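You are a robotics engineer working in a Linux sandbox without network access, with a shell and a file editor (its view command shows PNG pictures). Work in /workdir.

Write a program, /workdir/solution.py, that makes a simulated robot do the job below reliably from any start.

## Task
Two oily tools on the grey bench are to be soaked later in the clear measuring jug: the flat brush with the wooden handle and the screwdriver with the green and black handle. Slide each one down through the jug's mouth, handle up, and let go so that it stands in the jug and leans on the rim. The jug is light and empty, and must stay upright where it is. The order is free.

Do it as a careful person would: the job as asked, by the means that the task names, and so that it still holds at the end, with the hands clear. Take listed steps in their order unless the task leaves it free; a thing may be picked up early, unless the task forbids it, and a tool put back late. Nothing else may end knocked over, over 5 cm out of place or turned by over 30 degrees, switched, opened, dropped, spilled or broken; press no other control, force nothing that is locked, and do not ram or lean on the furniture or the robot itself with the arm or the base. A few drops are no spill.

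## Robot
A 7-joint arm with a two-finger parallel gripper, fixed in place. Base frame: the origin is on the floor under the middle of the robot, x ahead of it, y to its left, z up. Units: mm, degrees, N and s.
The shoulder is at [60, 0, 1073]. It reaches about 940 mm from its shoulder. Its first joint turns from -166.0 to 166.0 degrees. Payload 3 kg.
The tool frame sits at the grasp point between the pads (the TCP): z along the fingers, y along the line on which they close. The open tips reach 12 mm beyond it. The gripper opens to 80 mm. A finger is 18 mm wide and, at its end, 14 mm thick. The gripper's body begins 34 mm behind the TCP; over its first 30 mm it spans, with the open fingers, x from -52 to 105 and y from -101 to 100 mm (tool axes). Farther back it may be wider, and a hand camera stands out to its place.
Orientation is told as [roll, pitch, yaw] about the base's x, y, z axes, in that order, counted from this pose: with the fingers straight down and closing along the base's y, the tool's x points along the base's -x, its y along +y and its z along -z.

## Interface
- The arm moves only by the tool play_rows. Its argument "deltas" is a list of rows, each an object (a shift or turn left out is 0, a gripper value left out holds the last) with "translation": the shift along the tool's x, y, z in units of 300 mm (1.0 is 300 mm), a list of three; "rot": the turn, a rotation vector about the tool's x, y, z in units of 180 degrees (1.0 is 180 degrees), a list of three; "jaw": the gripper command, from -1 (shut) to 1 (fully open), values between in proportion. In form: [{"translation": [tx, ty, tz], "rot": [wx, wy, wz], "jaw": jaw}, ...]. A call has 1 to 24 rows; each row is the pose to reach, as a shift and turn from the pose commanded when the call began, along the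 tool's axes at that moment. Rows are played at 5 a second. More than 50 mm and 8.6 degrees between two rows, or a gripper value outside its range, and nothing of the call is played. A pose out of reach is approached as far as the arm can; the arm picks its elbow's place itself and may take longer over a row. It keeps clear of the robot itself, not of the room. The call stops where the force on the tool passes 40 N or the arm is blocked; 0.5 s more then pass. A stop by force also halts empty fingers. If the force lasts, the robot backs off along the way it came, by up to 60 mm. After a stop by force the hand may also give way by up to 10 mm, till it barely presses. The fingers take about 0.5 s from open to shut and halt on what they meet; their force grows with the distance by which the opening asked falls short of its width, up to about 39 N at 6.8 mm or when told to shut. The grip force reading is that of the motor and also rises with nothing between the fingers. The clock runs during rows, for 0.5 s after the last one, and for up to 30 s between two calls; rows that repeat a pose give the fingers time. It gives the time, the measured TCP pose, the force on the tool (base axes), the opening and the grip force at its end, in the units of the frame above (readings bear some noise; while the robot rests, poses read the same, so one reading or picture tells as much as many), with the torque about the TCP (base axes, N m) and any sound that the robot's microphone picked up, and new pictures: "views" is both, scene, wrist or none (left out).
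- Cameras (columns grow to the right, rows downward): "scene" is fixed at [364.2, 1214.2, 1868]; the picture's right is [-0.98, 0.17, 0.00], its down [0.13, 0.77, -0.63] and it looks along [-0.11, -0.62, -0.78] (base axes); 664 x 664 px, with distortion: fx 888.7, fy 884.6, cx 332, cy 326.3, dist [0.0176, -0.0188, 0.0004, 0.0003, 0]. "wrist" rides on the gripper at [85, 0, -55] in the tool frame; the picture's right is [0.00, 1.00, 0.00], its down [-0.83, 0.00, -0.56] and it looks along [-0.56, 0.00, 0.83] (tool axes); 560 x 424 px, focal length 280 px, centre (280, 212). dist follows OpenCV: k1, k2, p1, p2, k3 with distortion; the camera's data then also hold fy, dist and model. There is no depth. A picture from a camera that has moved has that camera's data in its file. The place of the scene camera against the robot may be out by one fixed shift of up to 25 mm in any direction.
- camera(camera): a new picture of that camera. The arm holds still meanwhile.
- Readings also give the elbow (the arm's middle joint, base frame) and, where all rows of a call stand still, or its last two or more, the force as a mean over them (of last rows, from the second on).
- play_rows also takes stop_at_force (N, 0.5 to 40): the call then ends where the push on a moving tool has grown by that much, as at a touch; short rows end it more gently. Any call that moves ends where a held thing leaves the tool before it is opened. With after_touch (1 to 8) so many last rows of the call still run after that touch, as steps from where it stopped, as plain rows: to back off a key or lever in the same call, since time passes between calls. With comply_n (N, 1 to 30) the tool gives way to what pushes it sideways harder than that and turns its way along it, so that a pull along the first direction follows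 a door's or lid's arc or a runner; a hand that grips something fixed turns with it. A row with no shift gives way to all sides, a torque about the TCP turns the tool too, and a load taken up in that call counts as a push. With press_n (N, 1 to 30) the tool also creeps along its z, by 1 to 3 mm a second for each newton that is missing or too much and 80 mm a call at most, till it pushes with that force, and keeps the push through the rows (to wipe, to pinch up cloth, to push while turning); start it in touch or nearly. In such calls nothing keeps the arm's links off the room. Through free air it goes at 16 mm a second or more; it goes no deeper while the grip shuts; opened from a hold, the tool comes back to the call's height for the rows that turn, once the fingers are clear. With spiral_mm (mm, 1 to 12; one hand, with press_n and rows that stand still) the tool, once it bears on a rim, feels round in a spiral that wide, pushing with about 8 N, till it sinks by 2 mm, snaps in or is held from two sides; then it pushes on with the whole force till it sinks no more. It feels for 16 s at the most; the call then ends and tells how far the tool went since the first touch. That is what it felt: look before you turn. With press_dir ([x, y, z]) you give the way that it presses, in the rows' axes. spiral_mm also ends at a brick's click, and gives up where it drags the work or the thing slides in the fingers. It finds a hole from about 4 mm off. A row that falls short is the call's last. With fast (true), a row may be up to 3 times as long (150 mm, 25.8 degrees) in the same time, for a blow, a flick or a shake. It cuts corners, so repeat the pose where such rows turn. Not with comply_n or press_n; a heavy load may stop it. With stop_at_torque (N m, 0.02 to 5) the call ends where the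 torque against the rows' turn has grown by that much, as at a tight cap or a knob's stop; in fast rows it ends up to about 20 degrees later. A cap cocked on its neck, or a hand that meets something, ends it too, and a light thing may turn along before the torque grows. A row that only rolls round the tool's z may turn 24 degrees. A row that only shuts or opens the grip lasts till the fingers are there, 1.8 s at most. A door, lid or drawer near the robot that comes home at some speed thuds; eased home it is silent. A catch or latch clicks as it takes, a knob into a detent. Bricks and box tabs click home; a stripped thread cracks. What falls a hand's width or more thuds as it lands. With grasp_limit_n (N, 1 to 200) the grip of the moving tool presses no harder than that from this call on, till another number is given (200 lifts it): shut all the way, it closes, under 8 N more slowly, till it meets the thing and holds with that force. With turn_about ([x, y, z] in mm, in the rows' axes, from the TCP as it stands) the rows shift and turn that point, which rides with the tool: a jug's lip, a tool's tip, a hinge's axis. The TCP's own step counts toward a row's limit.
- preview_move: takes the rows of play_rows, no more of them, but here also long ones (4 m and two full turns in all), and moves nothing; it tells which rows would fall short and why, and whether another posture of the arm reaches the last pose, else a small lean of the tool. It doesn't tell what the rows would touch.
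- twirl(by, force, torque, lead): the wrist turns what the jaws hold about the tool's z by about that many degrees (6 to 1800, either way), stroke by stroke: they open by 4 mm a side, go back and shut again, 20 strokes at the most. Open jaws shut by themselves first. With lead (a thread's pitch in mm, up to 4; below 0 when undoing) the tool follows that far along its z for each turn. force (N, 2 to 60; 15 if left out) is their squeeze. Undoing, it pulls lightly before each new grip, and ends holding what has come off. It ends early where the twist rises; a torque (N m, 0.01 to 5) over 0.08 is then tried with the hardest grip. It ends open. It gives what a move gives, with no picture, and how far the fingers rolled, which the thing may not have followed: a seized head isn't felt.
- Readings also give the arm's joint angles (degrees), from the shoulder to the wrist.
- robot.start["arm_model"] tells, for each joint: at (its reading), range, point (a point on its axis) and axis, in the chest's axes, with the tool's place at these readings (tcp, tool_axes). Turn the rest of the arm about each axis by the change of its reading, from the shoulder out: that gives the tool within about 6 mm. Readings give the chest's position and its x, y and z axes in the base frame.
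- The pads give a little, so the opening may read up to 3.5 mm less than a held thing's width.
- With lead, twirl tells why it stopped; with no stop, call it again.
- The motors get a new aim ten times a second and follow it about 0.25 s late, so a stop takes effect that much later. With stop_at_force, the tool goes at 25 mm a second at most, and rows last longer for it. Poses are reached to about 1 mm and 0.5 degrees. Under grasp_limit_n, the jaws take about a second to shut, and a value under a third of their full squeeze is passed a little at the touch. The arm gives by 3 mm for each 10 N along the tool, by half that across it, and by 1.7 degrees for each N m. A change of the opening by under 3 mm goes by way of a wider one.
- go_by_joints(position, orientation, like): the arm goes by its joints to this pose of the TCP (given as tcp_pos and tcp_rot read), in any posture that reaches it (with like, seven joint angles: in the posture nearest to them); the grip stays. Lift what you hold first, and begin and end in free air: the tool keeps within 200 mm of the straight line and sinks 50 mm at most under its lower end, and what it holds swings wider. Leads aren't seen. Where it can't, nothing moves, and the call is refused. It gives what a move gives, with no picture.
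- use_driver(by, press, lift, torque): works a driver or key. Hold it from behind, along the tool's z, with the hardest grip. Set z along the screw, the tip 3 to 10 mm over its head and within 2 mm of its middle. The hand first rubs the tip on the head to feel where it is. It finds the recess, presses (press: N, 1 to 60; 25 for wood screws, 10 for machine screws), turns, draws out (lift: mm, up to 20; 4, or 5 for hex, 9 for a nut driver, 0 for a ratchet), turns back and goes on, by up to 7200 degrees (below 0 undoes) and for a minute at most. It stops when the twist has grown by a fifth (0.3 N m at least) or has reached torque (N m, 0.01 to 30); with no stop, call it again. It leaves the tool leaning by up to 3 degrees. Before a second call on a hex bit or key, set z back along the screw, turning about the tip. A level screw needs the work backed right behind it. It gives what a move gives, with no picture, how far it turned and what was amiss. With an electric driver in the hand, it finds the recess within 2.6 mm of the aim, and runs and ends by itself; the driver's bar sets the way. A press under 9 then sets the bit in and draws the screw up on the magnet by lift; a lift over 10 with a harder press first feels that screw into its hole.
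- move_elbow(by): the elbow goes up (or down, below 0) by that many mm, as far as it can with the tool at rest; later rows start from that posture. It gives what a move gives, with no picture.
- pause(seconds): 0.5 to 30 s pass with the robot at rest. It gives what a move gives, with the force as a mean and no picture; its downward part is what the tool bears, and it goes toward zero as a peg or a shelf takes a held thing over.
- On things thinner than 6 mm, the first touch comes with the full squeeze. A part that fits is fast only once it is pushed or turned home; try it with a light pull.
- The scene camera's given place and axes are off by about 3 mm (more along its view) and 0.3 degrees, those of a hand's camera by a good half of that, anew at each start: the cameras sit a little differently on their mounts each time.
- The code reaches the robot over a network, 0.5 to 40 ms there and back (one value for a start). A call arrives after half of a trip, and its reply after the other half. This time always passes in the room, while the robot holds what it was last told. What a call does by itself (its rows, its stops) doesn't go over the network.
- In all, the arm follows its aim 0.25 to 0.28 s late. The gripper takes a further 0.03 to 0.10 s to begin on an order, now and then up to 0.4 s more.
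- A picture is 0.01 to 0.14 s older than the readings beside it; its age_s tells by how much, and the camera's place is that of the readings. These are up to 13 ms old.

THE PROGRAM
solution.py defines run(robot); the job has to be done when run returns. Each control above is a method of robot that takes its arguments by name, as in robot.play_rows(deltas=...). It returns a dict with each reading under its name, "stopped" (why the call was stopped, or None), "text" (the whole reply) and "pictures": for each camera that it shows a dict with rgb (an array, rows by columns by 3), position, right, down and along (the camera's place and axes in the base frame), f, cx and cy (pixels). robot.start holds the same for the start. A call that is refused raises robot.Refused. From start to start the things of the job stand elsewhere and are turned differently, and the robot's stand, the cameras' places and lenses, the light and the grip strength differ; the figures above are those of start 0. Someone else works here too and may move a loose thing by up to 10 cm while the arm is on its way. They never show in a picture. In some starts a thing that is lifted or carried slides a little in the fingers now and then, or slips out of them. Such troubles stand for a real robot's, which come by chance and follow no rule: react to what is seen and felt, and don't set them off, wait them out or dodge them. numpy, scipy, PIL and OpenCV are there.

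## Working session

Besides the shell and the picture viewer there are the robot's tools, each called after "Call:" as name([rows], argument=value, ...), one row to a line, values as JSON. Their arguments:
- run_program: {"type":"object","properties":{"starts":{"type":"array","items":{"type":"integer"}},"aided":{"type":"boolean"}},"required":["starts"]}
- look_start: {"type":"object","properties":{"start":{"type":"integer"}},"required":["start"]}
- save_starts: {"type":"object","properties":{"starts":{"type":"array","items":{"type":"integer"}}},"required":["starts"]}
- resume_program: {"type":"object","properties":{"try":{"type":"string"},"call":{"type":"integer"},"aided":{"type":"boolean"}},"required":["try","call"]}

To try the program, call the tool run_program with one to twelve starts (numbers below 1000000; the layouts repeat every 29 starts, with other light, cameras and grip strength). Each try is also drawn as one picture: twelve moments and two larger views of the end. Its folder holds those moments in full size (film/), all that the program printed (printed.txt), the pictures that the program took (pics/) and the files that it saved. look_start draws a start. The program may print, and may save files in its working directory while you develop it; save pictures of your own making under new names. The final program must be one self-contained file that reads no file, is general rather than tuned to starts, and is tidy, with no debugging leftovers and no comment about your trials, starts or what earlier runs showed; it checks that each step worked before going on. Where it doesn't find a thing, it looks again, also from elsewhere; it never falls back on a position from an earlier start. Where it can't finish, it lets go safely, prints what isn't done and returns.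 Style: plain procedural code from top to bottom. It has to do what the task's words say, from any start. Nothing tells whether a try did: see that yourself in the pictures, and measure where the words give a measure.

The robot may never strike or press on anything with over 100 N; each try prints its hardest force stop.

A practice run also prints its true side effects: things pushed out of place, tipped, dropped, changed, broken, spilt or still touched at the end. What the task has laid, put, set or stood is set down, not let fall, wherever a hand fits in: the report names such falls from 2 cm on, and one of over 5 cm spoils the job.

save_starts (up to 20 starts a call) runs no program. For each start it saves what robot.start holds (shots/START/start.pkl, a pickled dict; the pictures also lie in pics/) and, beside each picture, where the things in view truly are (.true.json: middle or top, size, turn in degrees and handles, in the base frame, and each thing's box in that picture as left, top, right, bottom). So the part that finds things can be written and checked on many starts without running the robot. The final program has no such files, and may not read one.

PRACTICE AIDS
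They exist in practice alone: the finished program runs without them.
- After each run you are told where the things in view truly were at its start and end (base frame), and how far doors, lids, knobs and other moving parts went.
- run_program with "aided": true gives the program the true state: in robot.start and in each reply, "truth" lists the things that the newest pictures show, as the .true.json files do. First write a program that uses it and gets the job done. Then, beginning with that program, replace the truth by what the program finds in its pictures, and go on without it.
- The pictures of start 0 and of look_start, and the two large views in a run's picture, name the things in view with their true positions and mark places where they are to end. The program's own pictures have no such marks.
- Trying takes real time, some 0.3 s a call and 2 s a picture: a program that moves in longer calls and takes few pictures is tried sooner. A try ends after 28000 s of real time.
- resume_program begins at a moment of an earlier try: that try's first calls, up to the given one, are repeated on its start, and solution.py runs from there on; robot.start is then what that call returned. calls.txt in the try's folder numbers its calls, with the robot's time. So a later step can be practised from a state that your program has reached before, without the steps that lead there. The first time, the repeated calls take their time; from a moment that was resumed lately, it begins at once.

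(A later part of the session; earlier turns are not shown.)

```bash
cd /workdir && ls && cat build.sh && cat src/00_head* src/10_geom* src/20_arm*
```

```text
__pycache__
build.sh
c1.py
c2.py
dev.py
dv.py
ed.py
exp1.py
exp2.py
lib0.py
m1.py
mont.py
o1.txt
o2.txt
pads.pkl
pics
rep.py
runs
shifts.pkl
shots
sol.py
solution.py
src
start0
summ.py
t_eye.py
t_eye2.py
t_eye3.py
t_eye4.py
t_held.py
t_held2.py
t_held3.py
t_lay.py
t_map.py
t_ov.py
t_plan.py
t_scene.py
t_shaft.py
t_sj.py
t_sj2.py
t_sj3.py
t_sj4.py
t_sj5.py
t_why.py
t_wrist.py
tile.py
v
vv.py
x_stroke.py
#!/bin/bash
cd /workdir; cat src/*.py > sol.py; cat sol.py dev.py $1 > solution.py; python3 -m py_compile solution.py
"""Stand the screwdriver and the brush in the measuring jug, handle up.

Lengths are in mm, angles in degrees, poses are 4 x 4 matrices in the base frame.
A tool's own frame starts at the end of its handle, with x towards its tip and y along its width.
"""
import itertools

import cv2
import numpy as np
from scipy.optimize import minimize
from scipy.spatial import cKDTree
from scipy.spatial.transform import Rotation

X, Y, Z = np.eye(3)
FINGERS_DOWN = np.diag([-1.0, 1.0, -1.0, 1.0])
BENCH = 730.0
STAND_RADIUS = 270.0
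SCENE_MIDDLE = (450.0, 150.0)          # the middle of the region that is searched in the scene picture

# The jug, from its axis and the bench. Its handle points along its heading, its spout the other way.
JUG_HEIGHT, JUG_FLOOR = 145.0, 4.0
RIM_RADIUS, SPOUT_RADIUS = 58.7, 71.0
DARK_RING_RADIUS, BRIGHT_RING_RADIUS = 40.2, 44.3
INSIDE_AT_FLOOR, INSIDE_AT_RIM = 46.0, 57.0

# Sections of a tool: distance from the handle's end, half width, half thickness, and whether the
# stretch that begins there has the tool's tell-tale colour.
SCREWDRIVER = {
    "name": "screwdriver", "colour": "green", "length": 204.0, "balance": 72.0, "lying": 14.2, "droop": 3.5,
    "hold_at": 26.0, "flat": False,
    "sections": np.array([
        (0, 8, 7.5, 1), (1.5, 12, 11.3, 1), (5, 15, 14, 1), (10, 16.5, 15.3, 1), (18, 16.8, 15.5, 0),
        (35, 16.6, 15.4, 0), (55, 16.3, 15.1, 0), (68, 14.8, 13.9, 0), (80.5, 12.3, 11.9, 1), (97, 13, 12.6, 1),
        (102, 12.3, 11.9, 1), (105, 9, 8.7, 1), (106, 3, 3, 0), (204, 3, 3, 0)]),
}
BRUSH = {
    "name": "brush", "colour": "wood", "length": 220.0, "balance": 120.0, "lying": 8.5, "droop": 0.0,
    "hold_at": 30.0, "flat": True,
    "sections": np.array([
        (0, 3, 2, 1), (3, 8, 4.5, 1), (8, 11.8, 6, 1), (16, 14.5, 7, 1), (30, 15.8, 7.5, 1),
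        (45, 14.6, 7.3, 1), (60, 12.3, 6.8, 1), (78, 10.6, 6.5, 1), (90, 12.6, 6.8, 1),
        (100, 17, 7, 1), (112, 21.5, 7.5, 1), (129, 24.5, 7.5, 0), (167, 25.5, 8.5, 0),
        (220, 25.5, 7, 0)]),
}
TOOLS = (SCREWDRIVER, BRUSH)

HIGH_HOVER, LOW_HOVER = 120.0, 40.0    # heights over a grip
FINGER_PLAY = 18.0                     # how much wider than a tool the fingers open
EDGE_MARGIN = 90.0                     # how far inside the bench's edge a tool should lie when it is lifted
RIM_GAP = 5.5                          # how far from the rim a tool is let go
LAST_STRETCH = 12.0                    # the part of the way into the jug that is felt


class Trouble(Exception):
    """A step did not work out."""


# ---------------------------------------------------------------- geometry

def shift(offset):
    offset = np.asarray(offset, float)
    pose = np.tile(np.eye(4), offset.shape[:-1] + (1, 1))
    pose[..., :3, 3] = offset
    return pose


def turn(axis, angle):
    vector = np.asarray(axis, float) * np.asarray(angle, float)[..., None]
    pose = np.tile(np.eye(4), vector.shape[:-1] + (1, 1))
    pose[..., :3, :3] = Rotation.from_rotvec(vector, degrees=True).as_matrix()
    return pose


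def place_of(pose):
    return pose[..., :3, 3]


def moved(pose, points):
    return np.asarray(points, float) @ np.swapaxes(pose[..., :3, :3], -1, -2) + pose[..., None, :3, 3]


def turn_between(start, end):
    """The rotation vector, in the axes of the first pose, that leads to the second."""
    relative = np.swapaxes(start[..., :3, :3], -1, -2) @ end[..., :3, :3]
    return Rotation.from_matrix(relative).as_rotvec(degrees=True)


def between(start, end, share):
    return shift(share * (place_of(end) - place_of(start))) @ start @ turn(turn_between(start, end), share)


def direction(heading):
    heading = np.radians(heading)
    return np.stack([np.cos(heading), np.sin(heading), np.zeros_like(heading)], axis=-1)


def heading_of(vector):
    return np.degrees(np.arctan2(vector[..., 1], vector[..., 0]))


def length_of(vector):
    return np.linalg.norm(vector, axis=-1)


def combinations(*values):
    return np.array(list(itertools.product(*values)), float).T


def box_points(x, y, z, spacing=11.0):
    """Points on the surface of a box."""
    ticks = [np.linspace(low, high, int(np.ceil((high - low) / spacing)) + 1) for low, high in (x, y, z)]
    points = combinations(*ticks).T
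    return points[((points == points.min(0)) | (points == points.max(0))).any(1)]


def finger_boxes(opening):
    half = opening / 2
    boxes = [((-9, 9), (half, half + 14), (-10, 12)), ((-11, 11), (half + 4, half + 26), (-36, -14))]
    return boxes + [(x, (-y[1], -y[0]), z) for x, y, z in boxes]


def finger_points(opening):
    return np.vstack([box_points(*box, spacing=8) for box in finger_boxes(opening)])


def palm_points():
    """The gripper's body, what is mounted on it, and the last link, in the tool frame."""
    ring = direction(np.arange(0, 360, 20.0))
    return np.vstack([
        box_points((-24, 24), (-101, 101), (-60, -35), 13), box_points((-31, 31), (-104, 104), (-105, -62), 22),
        box_points((-52, -30), (-18, 18), (-86, -48)),
        moved(shift([96, 0, -70]) @ turn(Y, -34), box_points((-14, 14), (-15, 15), (-13, 13))),
        moved(shift([25, 0, -98]) @ turn(Y, -22), box_points((0, 66), (-6, 6), (-5, 5))),
        moved(turn(Z, -135), box_points((40, 88), (-28, 28), (-155, -108), 20)),
        *[ring * 48 - Z * back for back in (110, 140, 170, 200, 230)]])


def section_rings(sections, count=12, roundness=0.85):
    around = direction(np.arange(count) * 360.0 / count)
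    rounded = np.sign(around) * np.abs(around) ** roundness
    return np.stack([np.repeat(sections[:, :1], count, 1), sections[:, 1:2] * rounded[:, 0],
                     sections[:, 2:3] * rounded[:, 1]], axis=-1)


def section_at(tool, along):
    sections = tool["sections"]
    return np.stack([np.interp(along, sections[:, 0], sections[:, k]) for k in range(3)], axis=-1)


def tool_points(tool, spacing=10.0, count=8):
    along = np.linspace(0, tool["length"], int(tool["length"] / spacing) + 1)
    return section_rings(section_at(tool, along), count, 0.2 if tool["flat"] else 1).reshape(-1, 3)


def distance_to_tool(tool, pose, points):
    x, y, z = np.moveaxis(moved(np.linalg.inv(pose), points), -1, 0)
    _, half_width, half_thickness = np.moveaxis(section_at(tool, x), -1, 0)
    beside = np.hypot(np.maximum(np.abs(y) - half_width + half_thickness, 0), z) - half_thickness
    beyond = np.maximum(-x, x - tool["length"])
    return np.where(beyond > 0, np.hypot(beyond, np.maximum(beside, 0)), beside)


def lying_pose(tool, x, y, heading):
    """The pose of a tool that lies on the bench with its point of balance at x, y."""
    spot = np.stack(np.broadcast_arrays(x, y, BENCH + tool["lying"]), axis=-1)
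    return shift(spot) @ turn(Z, heading) @ turn(Y, tool["droop"]) @ shift(-tool["balance"] * X)


def leaning_pose(tool, jug, heading, tip_at, tip_aside, spin, gap):
    """The pose of a tool that stands in the jug and leans towards a heading, a gap short of the rim."""
    outwards, depth = direction(heading), JUG_HEIGHT - JUG_FLOOR
    lean = np.zeros_like(heading)
    for _ in range(3):
        _, half_width, half_thickness = section_at(tool, tool["length"] - depth / np.cos(lean)).T
        girth = half_thickness + (half_width - half_thickness) * np.abs(np.sin(np.radians(spin)))
        at_rim = np.sqrt((INSIDE_AT_RIM - gap) ** 2 - tip_aside ** 2) - girth / np.cos(lean)
        lean = np.arctan2(at_rim - tip_at, depth)
    tip = place_of(jug) + tip_at[:, None] * outwards + tip_aside[:, None] * direction(heading + 90)
    pose = shift(tip) @ turn(Z, heading + 180) @ turn(Y, 90 - np.degrees(lean)) @ turn(X, spin)
    lowest = moved(pose, section_rings(tool["sections"][-1:] * [0, 1, 1, 0])[0])[..., 2].min(1)
    return shift((BENCH + JUG_FLOOR - lowest)[:, None] * Z) @ pose @ shift(-tool["length"] * X)


def balance_point(tool, pose):
    return moved(pose, [tool["balance"] * X])[..., 0, :]


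def tip_of(tool, pose):
    return moved(pose, [tool["length"] * X])[..., 0, :]


def gap_between(tool, first, second):
    """How far apart the ends of a tool are in two poses."""
    ends = [0 * X, tool["length"] * X]
    return length_of(moved(first, ends) - moved(second, ends)).max(-1)


def rim_radius(angle):
    """The rim's distance from the jug's axis at an angle from the jug's heading."""
    from_spout = np.abs(np.asarray(angle) % 360 - 180)
    return np.interp(from_spout, (0, 5, 10, 15, 22, 30, 40), (SPOUT_RADIUS, 70.1, 68.0, 65.3, 62.0, 59.7, RIM_RADIUS))


def jug_outline():
    """The jug's rim and the top of its handle."""
    around = np.arange(0, 360, 3.0)
    rim = rim_radius(around)[:, None] * direction(around) + JUG_HEIGHT * Z
    return np.vstack([rim, combinations(np.arange(62, 103, 5), (-11, -4, 4, 11), [JUG_HEIGHT - 6]).T])


def room_in_jug(jug, points):
    """How far points are from the jug's wall on their way in; below 0 they would be in it or outside."""
    offset = points - place_of(jug)
    inside = np.interp(offset[..., 2], (JUG_FLOOR, JUG_HEIGHT), (INSIDE_AT_FLOOR, INSIDE_AT_RIM))
    gap, above = inside - length_of(offset[..., :2]), offset[..., 2] - JUG_HEIGHT
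    return np.where(above > 0, np.hypot(np.maximum(gap, 0), above), gap)


PALM, JUG_OUTLINE = palm_points(), jug_outline()


# ---------------------------------------------------------------- the arm's model

def read_arm(start):
    model, chest = start["arm_model"], np.array(start["chest position"])
    axes = np.array(model["axis"]) / length_of(np.array(model["axis"]))[:, None]
    tool = shift(chest + model["tcp"])
    tool[:3, :3] = Rotation.from_matrix(np.array(model["tool_axes"]).T).as_matrix()
    low, high = np.array(model["range"]).T
    return {"at": np.array(model["at"]), "low": low, "high": high, "points": chest + model["point"],
            "axes": axes, "cross": np.array([np.cross(np.eye(3), axis) for axis in axes]), "tool": tool}


def forward(arm, joints):
    """The TCP's poses and the joints' points and axes for rows of joint angles."""
    angles = np.radians(np.atleast_2d(joints) - arm["at"])[..., None, None]
    turns = np.eye(3) + np.sin(angles) * arm["cross"] + (1 - np.cos(angles)) * (arm["cross"] @ arm["cross"])
    rotation, offset = np.tile(np.eye(3), (len(angles), 1, 1)), np.zeros((len(angles), 3))
    points, axes = [], []
    for j in range(7):
        points.append(rotation @ arm["points"][j] + offset)
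        axes.append(rotation @ arm["axes"][j])
        rotation = rotation @ turns[:, j]
        offset = points[j] - rotation @ arm["points"][j]
    pose = shift(offset)
    pose[:, :3, :3] = rotation
    return pose @ arm["tool"], np.stack(points, 1), np.stack(axes, 1)


def inverse(arm, goals, joints, steps=12, relax=0):
    """Joint angles for the goals, from the given ones on, and which goals they reach.

    In the first `relax` steps the posture also seeks an upright elbow and the joints' mid ranges.
    """
    joints = np.array(np.broadcast_to(joints, (len(goals), 7)), float)
    middle, half = (arm["high"] + arm["low"]) / 2, (arm["high"] - arm["low"]) / 2
    for step in range(steps + 1):
        poses, points, axes = forward(arm, joints)
        twist = np.radians(poses[:, :3, :3] @ turn_between(poses, goals)[..., None])[..., 0]
        error = np.hstack([(place_of(goals) - place_of(poses)) / 300, twist])
        if step == steps:
            return joints, length_of(error) < 0.004
        columns = np.concatenate([np.cross(axes, place_of(poses)[:, None] - points) / 300, axes], axis=2)
        jacobian = np.swapaxes(columns, 1, 2)
        wish = np.zeros_like(joints)
        if step < relax:
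            wish = -0.5 * ((joints - middle) / half) ** 7
            wish[:, 2] -= 0.002 * joints[:, 2]
        damping = (0.0005 + 0.05 * length_of(error) ** 2)[:, None, None] * np.eye(6)
        rest = error[..., None] - jacobian @ wish[..., None]
        change = np.degrees((columns @ np.linalg.solve(jacobian @ columns + damping, rest))[..., 0] + wish)
        change /= np.maximum(1, np.abs(change).max(1) / 30)[:, None]
        joints = np.clip(joints + change, arm["low"] + 1, arm["high"] - 1)


def ease_of(arm, joints):
    """Degrees to spare before a joint's limit, a stretched arm or a drooping elbow."""
    joints = np.atleast_2d(joints)
    spare = np.minimum(joints - arm["low"], arm["high"] - joints).min(1)
    _, points, _ = forward(arm, joints)
    reach = points[:, 5] - points[:, 0]
    sideways = np.cross(Z, reach) / length_of(np.cross(Z, reach))[:, None]
    elbow = points[:, 3] - points[:, 0]
    upwards = np.cross(reach / length_of(reach)[:, None], sideways)
    swivel = np.degrees(np.arctan2(np.abs((elbow * sideways).sum(1)), (elbow * upwards).sum(1)))
    return np.minimum.reduce([spare, 1.5 * (joints[:, 3] - 28), 75 - swivel])


def postures_for(arm, goals):
    """An elbow-up posture for each goal and its ease, which is -1 where there is none."""
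    wrist = place_of(goals) - 200 * goals[:, :3, 2] - arm["points"][0]
    joints = np.tile([0.0, 25, 0, 100, 0, 55, 0], (len(goals), 1))
    joints[:, 0] = heading_of(wrist)
    apart = np.swapaxes(forward(arm, joints)[0][:, :3, :3], 1, 2) @ goals[:, :3, :3]
    roll = np.degrees(np.arctan2(apart[:, 1, 0] - apart[:, 0, 1], apart[:, 0, 0] + apart[:, 1, 1]))
    middle = (arm["low"][6] + arm["high"][6]) / 2
    joints[:, 6] = np.clip((roll - middle + 180) % 360 - 180 + middle, arm["low"][6] + 9, arm["high"][6] - 9)
    joints, reached = inverse(arm, goals, joints, steps=26, relax=18)
    return joints, np.where(reached, ease_of(arm, joints), -1)


def follow(arm, joints, starts, ends, parts=3):
    """The postures after straight moves, and the least ease on the way."""
    ease = np.full(len(ends), np.inf)
    for part in range(1, parts + 1):
        joints, reached = inverse(arm, between(starts, ends, part / parts), joints, steps=6)
        ease = np.minimum(ease, np.where(reached, ease_of(arm, joints), -1))
    return joints, ease
```

```bash
cd /workdir && cat src/30_vision*
```

```text
# ---------------------------------------------------------------- pictures

def project(view, points):
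    """Pixel columns and rows of points; those behind the camera land far outside."""
    offset = np.asarray(points, float) - view["position"]
    depth = offset @ view["along"]
    x, y = (np.where(depth > 5, offset @ view[axis] / np.maximum(depth, 5), 2.5).clip(-2.5, 2.5)
            for axis in ("right", "down"))
    if "dist" in view:
        k1, k2, p1, p2, k3 = view["dist"]
        r2 = np.minimum(x * x + y * y, 1.0)
        gain = 1 + r2 * (k1 + r2 * (k2 + r2 * k3))
        x, y = (x * gain + 2 * p1 * x * y + p2 * (r2 + 2 * x * x),
                y * gain + 2 * p2 * x * y + p1 * (r2 + 2 * y * y))
    return np.stack([view["cx"] + view["f"] * x, view["cy"] + view.get("fy", view["f"]) * y], axis=-1) - 0.5


def values_at(image, pixels):
    return cv2.remap(image, pixels.astype(np.float32), None, cv2.INTER_LINEAR)


def sample(view, layer, points):
    return values_at(view[layer], project(view, points))


def level_grid(middle, reach, cell, height):
    ticks = np.arange(-round(reach / cell), round(reach / cell) + 1) * cell
    return np.stack(np.broadcast_arrays(middle[0] + ticks[None], middle[1] + ticks[:, None], height), axis=-1)


def paint_hull(image, pixels, value):
    hull = cv2.convexHull(np.round(pixels * 16).astype(np.int32))
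    cv2.fillConvexPoly(image, hull, value, cv2.LINE_8, 4)


def prepare(picture, hand=None, opening=None):
    """A picture with its layers: brightness, the two tell-tale colours, and where no finger is in the way."""
    view = dict(picture)
    rgb = picture["rgb"].astype(np.float32)
    view["grey"] = np.log(rgb.mean(2) + 20)
    smooth = cv2.GaussianBlur(rgb, (0, 0), 0.6) + 10
    smooth /= np.median((smooth / smooth[..., 1:2]).reshape(-1, 3), axis=0)
    red, green, blue = np.moveaxis(smooth, 2, 0)
    view["green"] = np.clip((np.log(green / np.maximum(red, blue)) - 0.07) / 0.16, 0, 1)
    warmth = np.minimum(1.3 * np.log(red / green), np.log(green / blue))
    view["wood"] = (np.clip((warmth - 0.05) / 0.08, 0, 1) * np.clip((red - blue - 14) / 8, 0, 1)
                    * (red < 1.5 * green) * (green < 1.8 * blue)).astype(np.float32)
    view["open"] = np.ones(rgb.shape[:2], np.float32)
    if hand is not None:
        for x, y, z in finger_boxes(opening):
            corners = combinations(*[(low - 4, high + 4) for low, high in (x, y, z)]).T
            paint_hull(view["open"], project(view, moved(hand, corners)), 0)
    return view


def mount_error(view, hand, opening):
    """How far the hand camera sits from its given place, in the tool frame, told by the outline of the dark pads."""
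    corners = np.array([(9, 0, 9.2), (9, 9, 9.2), (9, 9, -5.7), (-9, 8.7, -5.6), (-9, 0, -5.6)])
    normals = np.array([(0, 0, 1), (0, 1, 0), (0, 1, 0), (0, 0, -1)])
    outline = np.linspace(corners[:-1], corners[1:], 12)[2:-2] + opening / 2 * Y
    error = np.zeros(3)
    for step, count in ((1.2, 8), (0.3, 6)):
        trials = error + step * combinations(*[range(-count, count + 1)] * 3).T
        outside, inside = (sample(view, "grey", moved(hand @ shift(-trials), np.vstack(
            [(outline + way * step * normals).reshape(-1, 3) * (1, side, 1) for side in (1, -1)]))) for way in (1, -1))
        error = trials[np.maximum(outside - inside, -0.2).mean(1).argmax()]
    return error


# ---------------------------------------------------------------- finding the tools

def draw_tool(view, tool, pose, corner, shape, zoom):
    """Where a tool in this pose shows its colour, in an enlarged window of a picture."""
    sections = tool["sections"]
    rings = moved(pose, section_rings(sections).reshape(-1, 3)).reshape(len(sections), -1, 3)
    pixels = (project(view, rings) - corner + 0.5) * zoom - 0.5
    distance = length_of((rings[1:] + rings[:-1]).mean(1) / 2 - view["position"])
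    image = np.zeros((shape[0] * zoom, shape[1] * zoom), np.uint8)
    for k in np.argsort(-distance):
        paint_hull(image, pixels[k:k + 2].reshape(-1, 2), 255 * int(sections[k, 3]))
    return cv2.resize(image, shape[::-1], interpolation=cv2.INTER_AREA).astype(np.float32) / 255


def windows_on(views, tool, pose, margin):
    """The parts of the pictures around a tool's handle."""
    sections = tool["sections"]
    handle = sections[:np.flatnonzero(sections[:, 3])[-1] + 2] + [0, margin, margin, 0]
    handle[[0, -1], 0] += [-margin, margin]
    outline = moved(pose, section_rings(handle).reshape(-1, 3))
    windows = []
    for view in views:
        near = np.zeros_like(view["open"])
        paint_hull(near, project(view, outline), 1)
        left, top, width, height = cv2.boundingRect(near.astype(np.uint8))
        if width * height > 30:
            part = np.s_[top:top + height, left:left + width]
            seen = view[tool["colour"]][part]
            weight = near[part] * np.maximum(view["open"][part], seen > 0.5)
            zoom = int(np.clip(260 / np.sqrt(width * height), 1, 4))
            windows.append((view, np.array([left, top]), seen, weight, zoom))
    return windows


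def match_of(windows, tool, pose):
    """How well a tool in this pose covers the pixels of its colour, from 0 to 1."""
    shares = []
    for view, corner, seen, weight, zoom in windows:
        drawn = draw_tool(view, tool, pose, corner, seen.shape, zoom)
        shares.append((np.minimum(drawn, seen) * weight).sum() / ((np.maximum(drawn, seen) * weight).sum() + 5))
    return float(np.mean(shares)) if shares else 0.0


def fit_tool(views, tool, pose_of, values, steps):
    """Vary the values that give a tool's pose till it matches the pictures; gives them and the match."""
    values, steps = np.array(values, float), np.array(steps, float)
    for scale, margin in ((1.0, 26), (0.35, 12)):
        windows = windows_on(views, tool, pose_of(*values), margin)
        simplex = np.vstack([values, values + np.diag(steps * scale)])
        result = minimize(lambda trial: -match_of(windows, tool, pose_of(*trial)), values, method="Nelder-Mead",
                          options={"initial_simplex": simplex, "xatol": 0.15, "fatol": 0.002,
                                   "maxfev": 45 * len(values)})
        values = result.x
    return values, -result.fun


def fit_lying(views, tool, pose):
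    start = [*balance_point(tool, pose)[:2], heading_of(pose[:3, 0])]
    values, match = fit_tool(views, tool, lambda *trial: lying_pose(tool, *trial), start, (7, 7, 7))
    return lying_pose(tool, *values), match


def find_held(view, tool, hand, held):
    """The pose of a tool between the pads, in the hand's frame, searched widely around the expected one."""
    def pose_of(slid, sunk, swung, aside=0.0, askew=0.0):
        return shift([slid, aside, sunk]) @ turn(Y, swung) @ turn(Z, askew) @ held

    trials = combinations((-16, -8, 0, 8, 16), (-6, 0, 6), range(-60, 61, 6)).T
    windows = [(view, np.zeros(2), view[tool["colour"]], np.maximum(view["open"], view[tool["colour"]] > 0.5), 1)]
    start = max(trials, key=lambda trial: match_of(windows, tool, hand @ pose_of(*trial)) - abs(trial[2]) / 300)
    values, match = fit_tool([view], tool, lambda *trial: hand @ pose_of(*trial), (*start, 0, 0), (4, 4, 4, 2, 2))
    return pose_of(*values[:3]), match


def fit_held(view, tool, hand, held):
    """The same for a tool that has at most swung a little about the pads or, if it is round, slid along itself."""
    def pose_of(aside, askew, swung, slid=0.0):
        return turn(Y, swung) @ shift(aside * Y) @ turn(Z, askew) @ held @ shift(slid * X)

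    steps = (1.5, 1.5, 4, 3)[:4 - tool["flat"]]
    values, match = fit_tool([view], tool, lambda *trial: hand @ pose_of(*trial), np.zeros(len(steps)), steps)
    return pose_of(0, 0, *values[2:]), match


def fit_standing(views, tool, pose):
    def pose_of(x, y, z, nod, sway, spin=0.0):
        return shift([x, y, z]) @ pose @ turn(Y, nod) @ turn(Z, sway) @ turn(X, spin)

    steps = (6, 6, 4, 5, 5, 15)[:5 + tool["flat"]]
    values, match = fit_tool(views, tool, pose_of, np.zeros(len(steps)), steps)
    return pose_of(*values), match


def find_standing(views, tool, jug):
    """The best match for a tool that leans in the jug."""
    heading, tip_at = combinations(range(0, 360, 10), (-38, -19, 0))
    poses = leaning_pose(tool, jug, heading, tip_at, 0 * tip_at, 0 * tip_at, 0.0)
    matches = [match_of(windows_on(views[:2], tool, pose, 12), tool, pose) for pose in poses]
    return fit_standing(views, tool, poses[np.argmax(matches)])


def find_lying(views, tool, middle, reach):
    """The best match for a tool that lies on the bench within reach of a point."""
    cell = 4.0
    grid = level_grid(middle, reach + 130, cell, BENCH + tool["lying"])
    seen = sum(sample(view, tool["colour"], grid) for view in views)
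    seen /= np.maximum(1, sum(sample(view, "open", grid) for view in views))
    stencil = level_grid((0, 0), 140, cell, 0.0)
    sections = tool["sections"]
    scores = []
    for heading in range(0, 360, 10):
        along, across = stencil @ direction(heading) + tool["balance"], np.abs(stencil @ direction(heading + 90))
        painted = sections[np.clip(np.searchsorted(sections[:, 0], along) - 1, 0, None), 3] > 0
        inside = (painted & (along > 0) & (across < section_at(tool, along)[..., 1])).astype(np.float32)
        around = cv2.dilate(inside, np.ones((11, 11))) - cv2.dilate(inside, np.ones((3, 3)))
        scores.append(cv2.filter2D(seen, -1, (inside - 0.6 * around) / inside.sum(), borderType=cv2.BORDER_CONSTANT))
    scores = np.array(scores) * (length_of(grid[..., :2] - np.array(middle[:2])) < reach)
    fits = [(None, 0.0)]
    for _ in range(3):
        k, row, column = np.unravel_index(scores.argmax(), scores.shape)
        if scores[k, row, column] < max(0.2, fits[-1][1] - 0.3):
            break
        pose = lying_pose(tool, *grid[row, column, :2], 10.0 * k)
        handle_end = sections[np.flatnonzero(sections[:, 3])[-1] + 1, 0]
        for start in (pose, pose @ shift(handle_end * X) @ turn(Z, 180)):
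            fits.append(fit_lying(views, tool, start))
        fits.sort(key=lambda fit: fit[1])
        scores[:, length_of(grid - grid[row, column]) < 90] = 0
    return fits[-1]


# ---------------------------------------------------------------- finding the jug

def line_layers(view, middle, reach, cell, height):
    """Thin lines on a level plane: how much brighter they are across (mean, cosine and sine part)."""
    grid = level_grid(middle, reach, cell, height)
    pixel = length_of(np.append(middle[:2], height) - view["position"]) / view["f"]
    blur = max(0.8 * pixel, 0.9) / cell
    image = cv2.GaussianBlur(sample(view, "grey", grid), (0, 0), blur)
    valid = cv2.erode((sample(view, "open", grid) > 0.99).astype(np.float32), np.ones((9, 9)))
    xx, yy, xy = (-cv2.Sobel(image, -1, *order) * blur ** 2 / 4 for order in ((2, 0), (0, 2), (1, 1)))
    slope = np.hypot(cv2.Sobel(image, -1, 1, 0), cv2.Sobel(image, -1, 0, 1)) * blur / 8
    gain = valid / (np.sqrt(xx ** 2 + yy ** 2 + 2 * xy ** 2) + 0.5 * slope + 0.006)
    return np.stack([(xx + yy) / 2, (xx - yy) / 2, xy]) * gain


def circle_score(layers, radius, cell):
    """For each cell as the centre: how well a circle lies on bright lines."""
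    around = np.arange(0, 360, 1.0)
    half = int(radius / cell) + 2
    columns, rows = np.round(radius / cell * direction(around)[:, :2] + half).astype(int).T
    score = 0
    for layer, weight in zip(layers, (np.ones_like(around), *direction(2 * around).T[:2])):
        kernel = np.zeros((2 * half + 1, 2 * half + 1), np.float32)
        np.add.at(kernel, (rows, columns), weight / len(around))
        score = score + cv2.filter2D(layer.astype(np.float32), -1, kernel, borderType=cv2.BORDER_CONSTANT)
    return score


def ring_brightness(view, rings):
    """How much each closed ring of points stands out as a thin bright line, from -1 to 1."""
    pixels = project(view, rings)
    tangents = np.roll(pixels, -1, -2) - np.roll(pixels, 1, -2)
    across = 1.3 * tangents[..., ::-1] * (1, -1) / (length_of(tangents)[..., None] + 1e-9)
    image = cv2.GaussianBlur(view["grey"], (0, 0), 0.6)
    left, middle, right = (values_at(image, pixels + side * across) for side in (-1, 0, 1))
    ridge = middle - (left + right) / 2
    return (values_at(view["open"], pixels) * ridge / (np.abs(ridge) + np.abs(left - right) / 4 + 0.01)).mean(-1)


def jug_clarity(views, poses, spout=False):
    """How clearly the jug's bright rim and the rings of its foot show in each of these poses."""
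    around = np.arange(0, 360, 3.0)
    rings = ((rim_radius(around)[:, None] if spout else RIM_RADIUS) * direction(around) + (JUG_HEIGHT + 0.5) * Z,
             DARK_RING_RADIUS * direction(around) + Z, BRIGHT_RING_RADIUS * direction(around) + Z)
    rim, dark, bright = (np.mean([ring_brightness(view, moved(poses, ring)) for view in views], axis=0)
                         for ring in rings)
    return np.sqrt(np.maximum(rim, 0) * np.maximum(0.65 * -dark + 0.35 * bright, 0.01))


def find_jug(views, middle, reach, height_doubt=0):
    """The best match for the jug within reach of a point: its pose and how clearly it shows."""
    cell = 1.6
    foot, rim = (sum(line_layers(view, middle, reach + 70, cell, BENCH + height) for view in views) / len(views)
                 for height in (1, JUG_HEIGHT + 0.5))
    on_foot = circle_score(-foot, DARK_RING_RADIUS, cell)
    on_foot += cv2.dilate(on_foot, np.ones((5, 5)))
    grid = level_grid(middle, reach + 70, cell, BENCH)
    score = np.maximum(on_foot, 0.03) * circle_score(rim, RIM_RADIUS, cell)
    score *= length_of(grid[..., :2] - np.array(middle[:2])) < reach
    x, y, z = combinations(range(-3, 4), range(-3, 4), range(-height_doubt, height_doubt + 1, 6))
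    fits = []
    for _ in range(12 if height_doubt else 3):
        peak = grid[np.unravel_index(score.argmax(), score.shape)]
        score[length_of(grid - peak) < 8] = 0
        sight = peak + 100 * Z - views[0]["position"]
        trials = shift(peak + np.column_stack([x, y, 0 * z]) + z[:, None] * sight / sight[2])
        clarity = jug_clarity(views, trials)
        fits.append((clarity.max(), trials[clarity.argmax()]))
    x, y, heading = combinations((-0.7, 0, 0.7), (-0.7, 0, 0.7), range(0, 360, 5))
    trials = shift(np.column_stack([x, y, 0 * x])) @ max(fits, key=lambda fit: fit[0])[1] @ turn(Z, heading)
    clarity = jug_clarity(views, trials, spout=True)
    return trials[clarity.argmax()], float(clarity.max())
```

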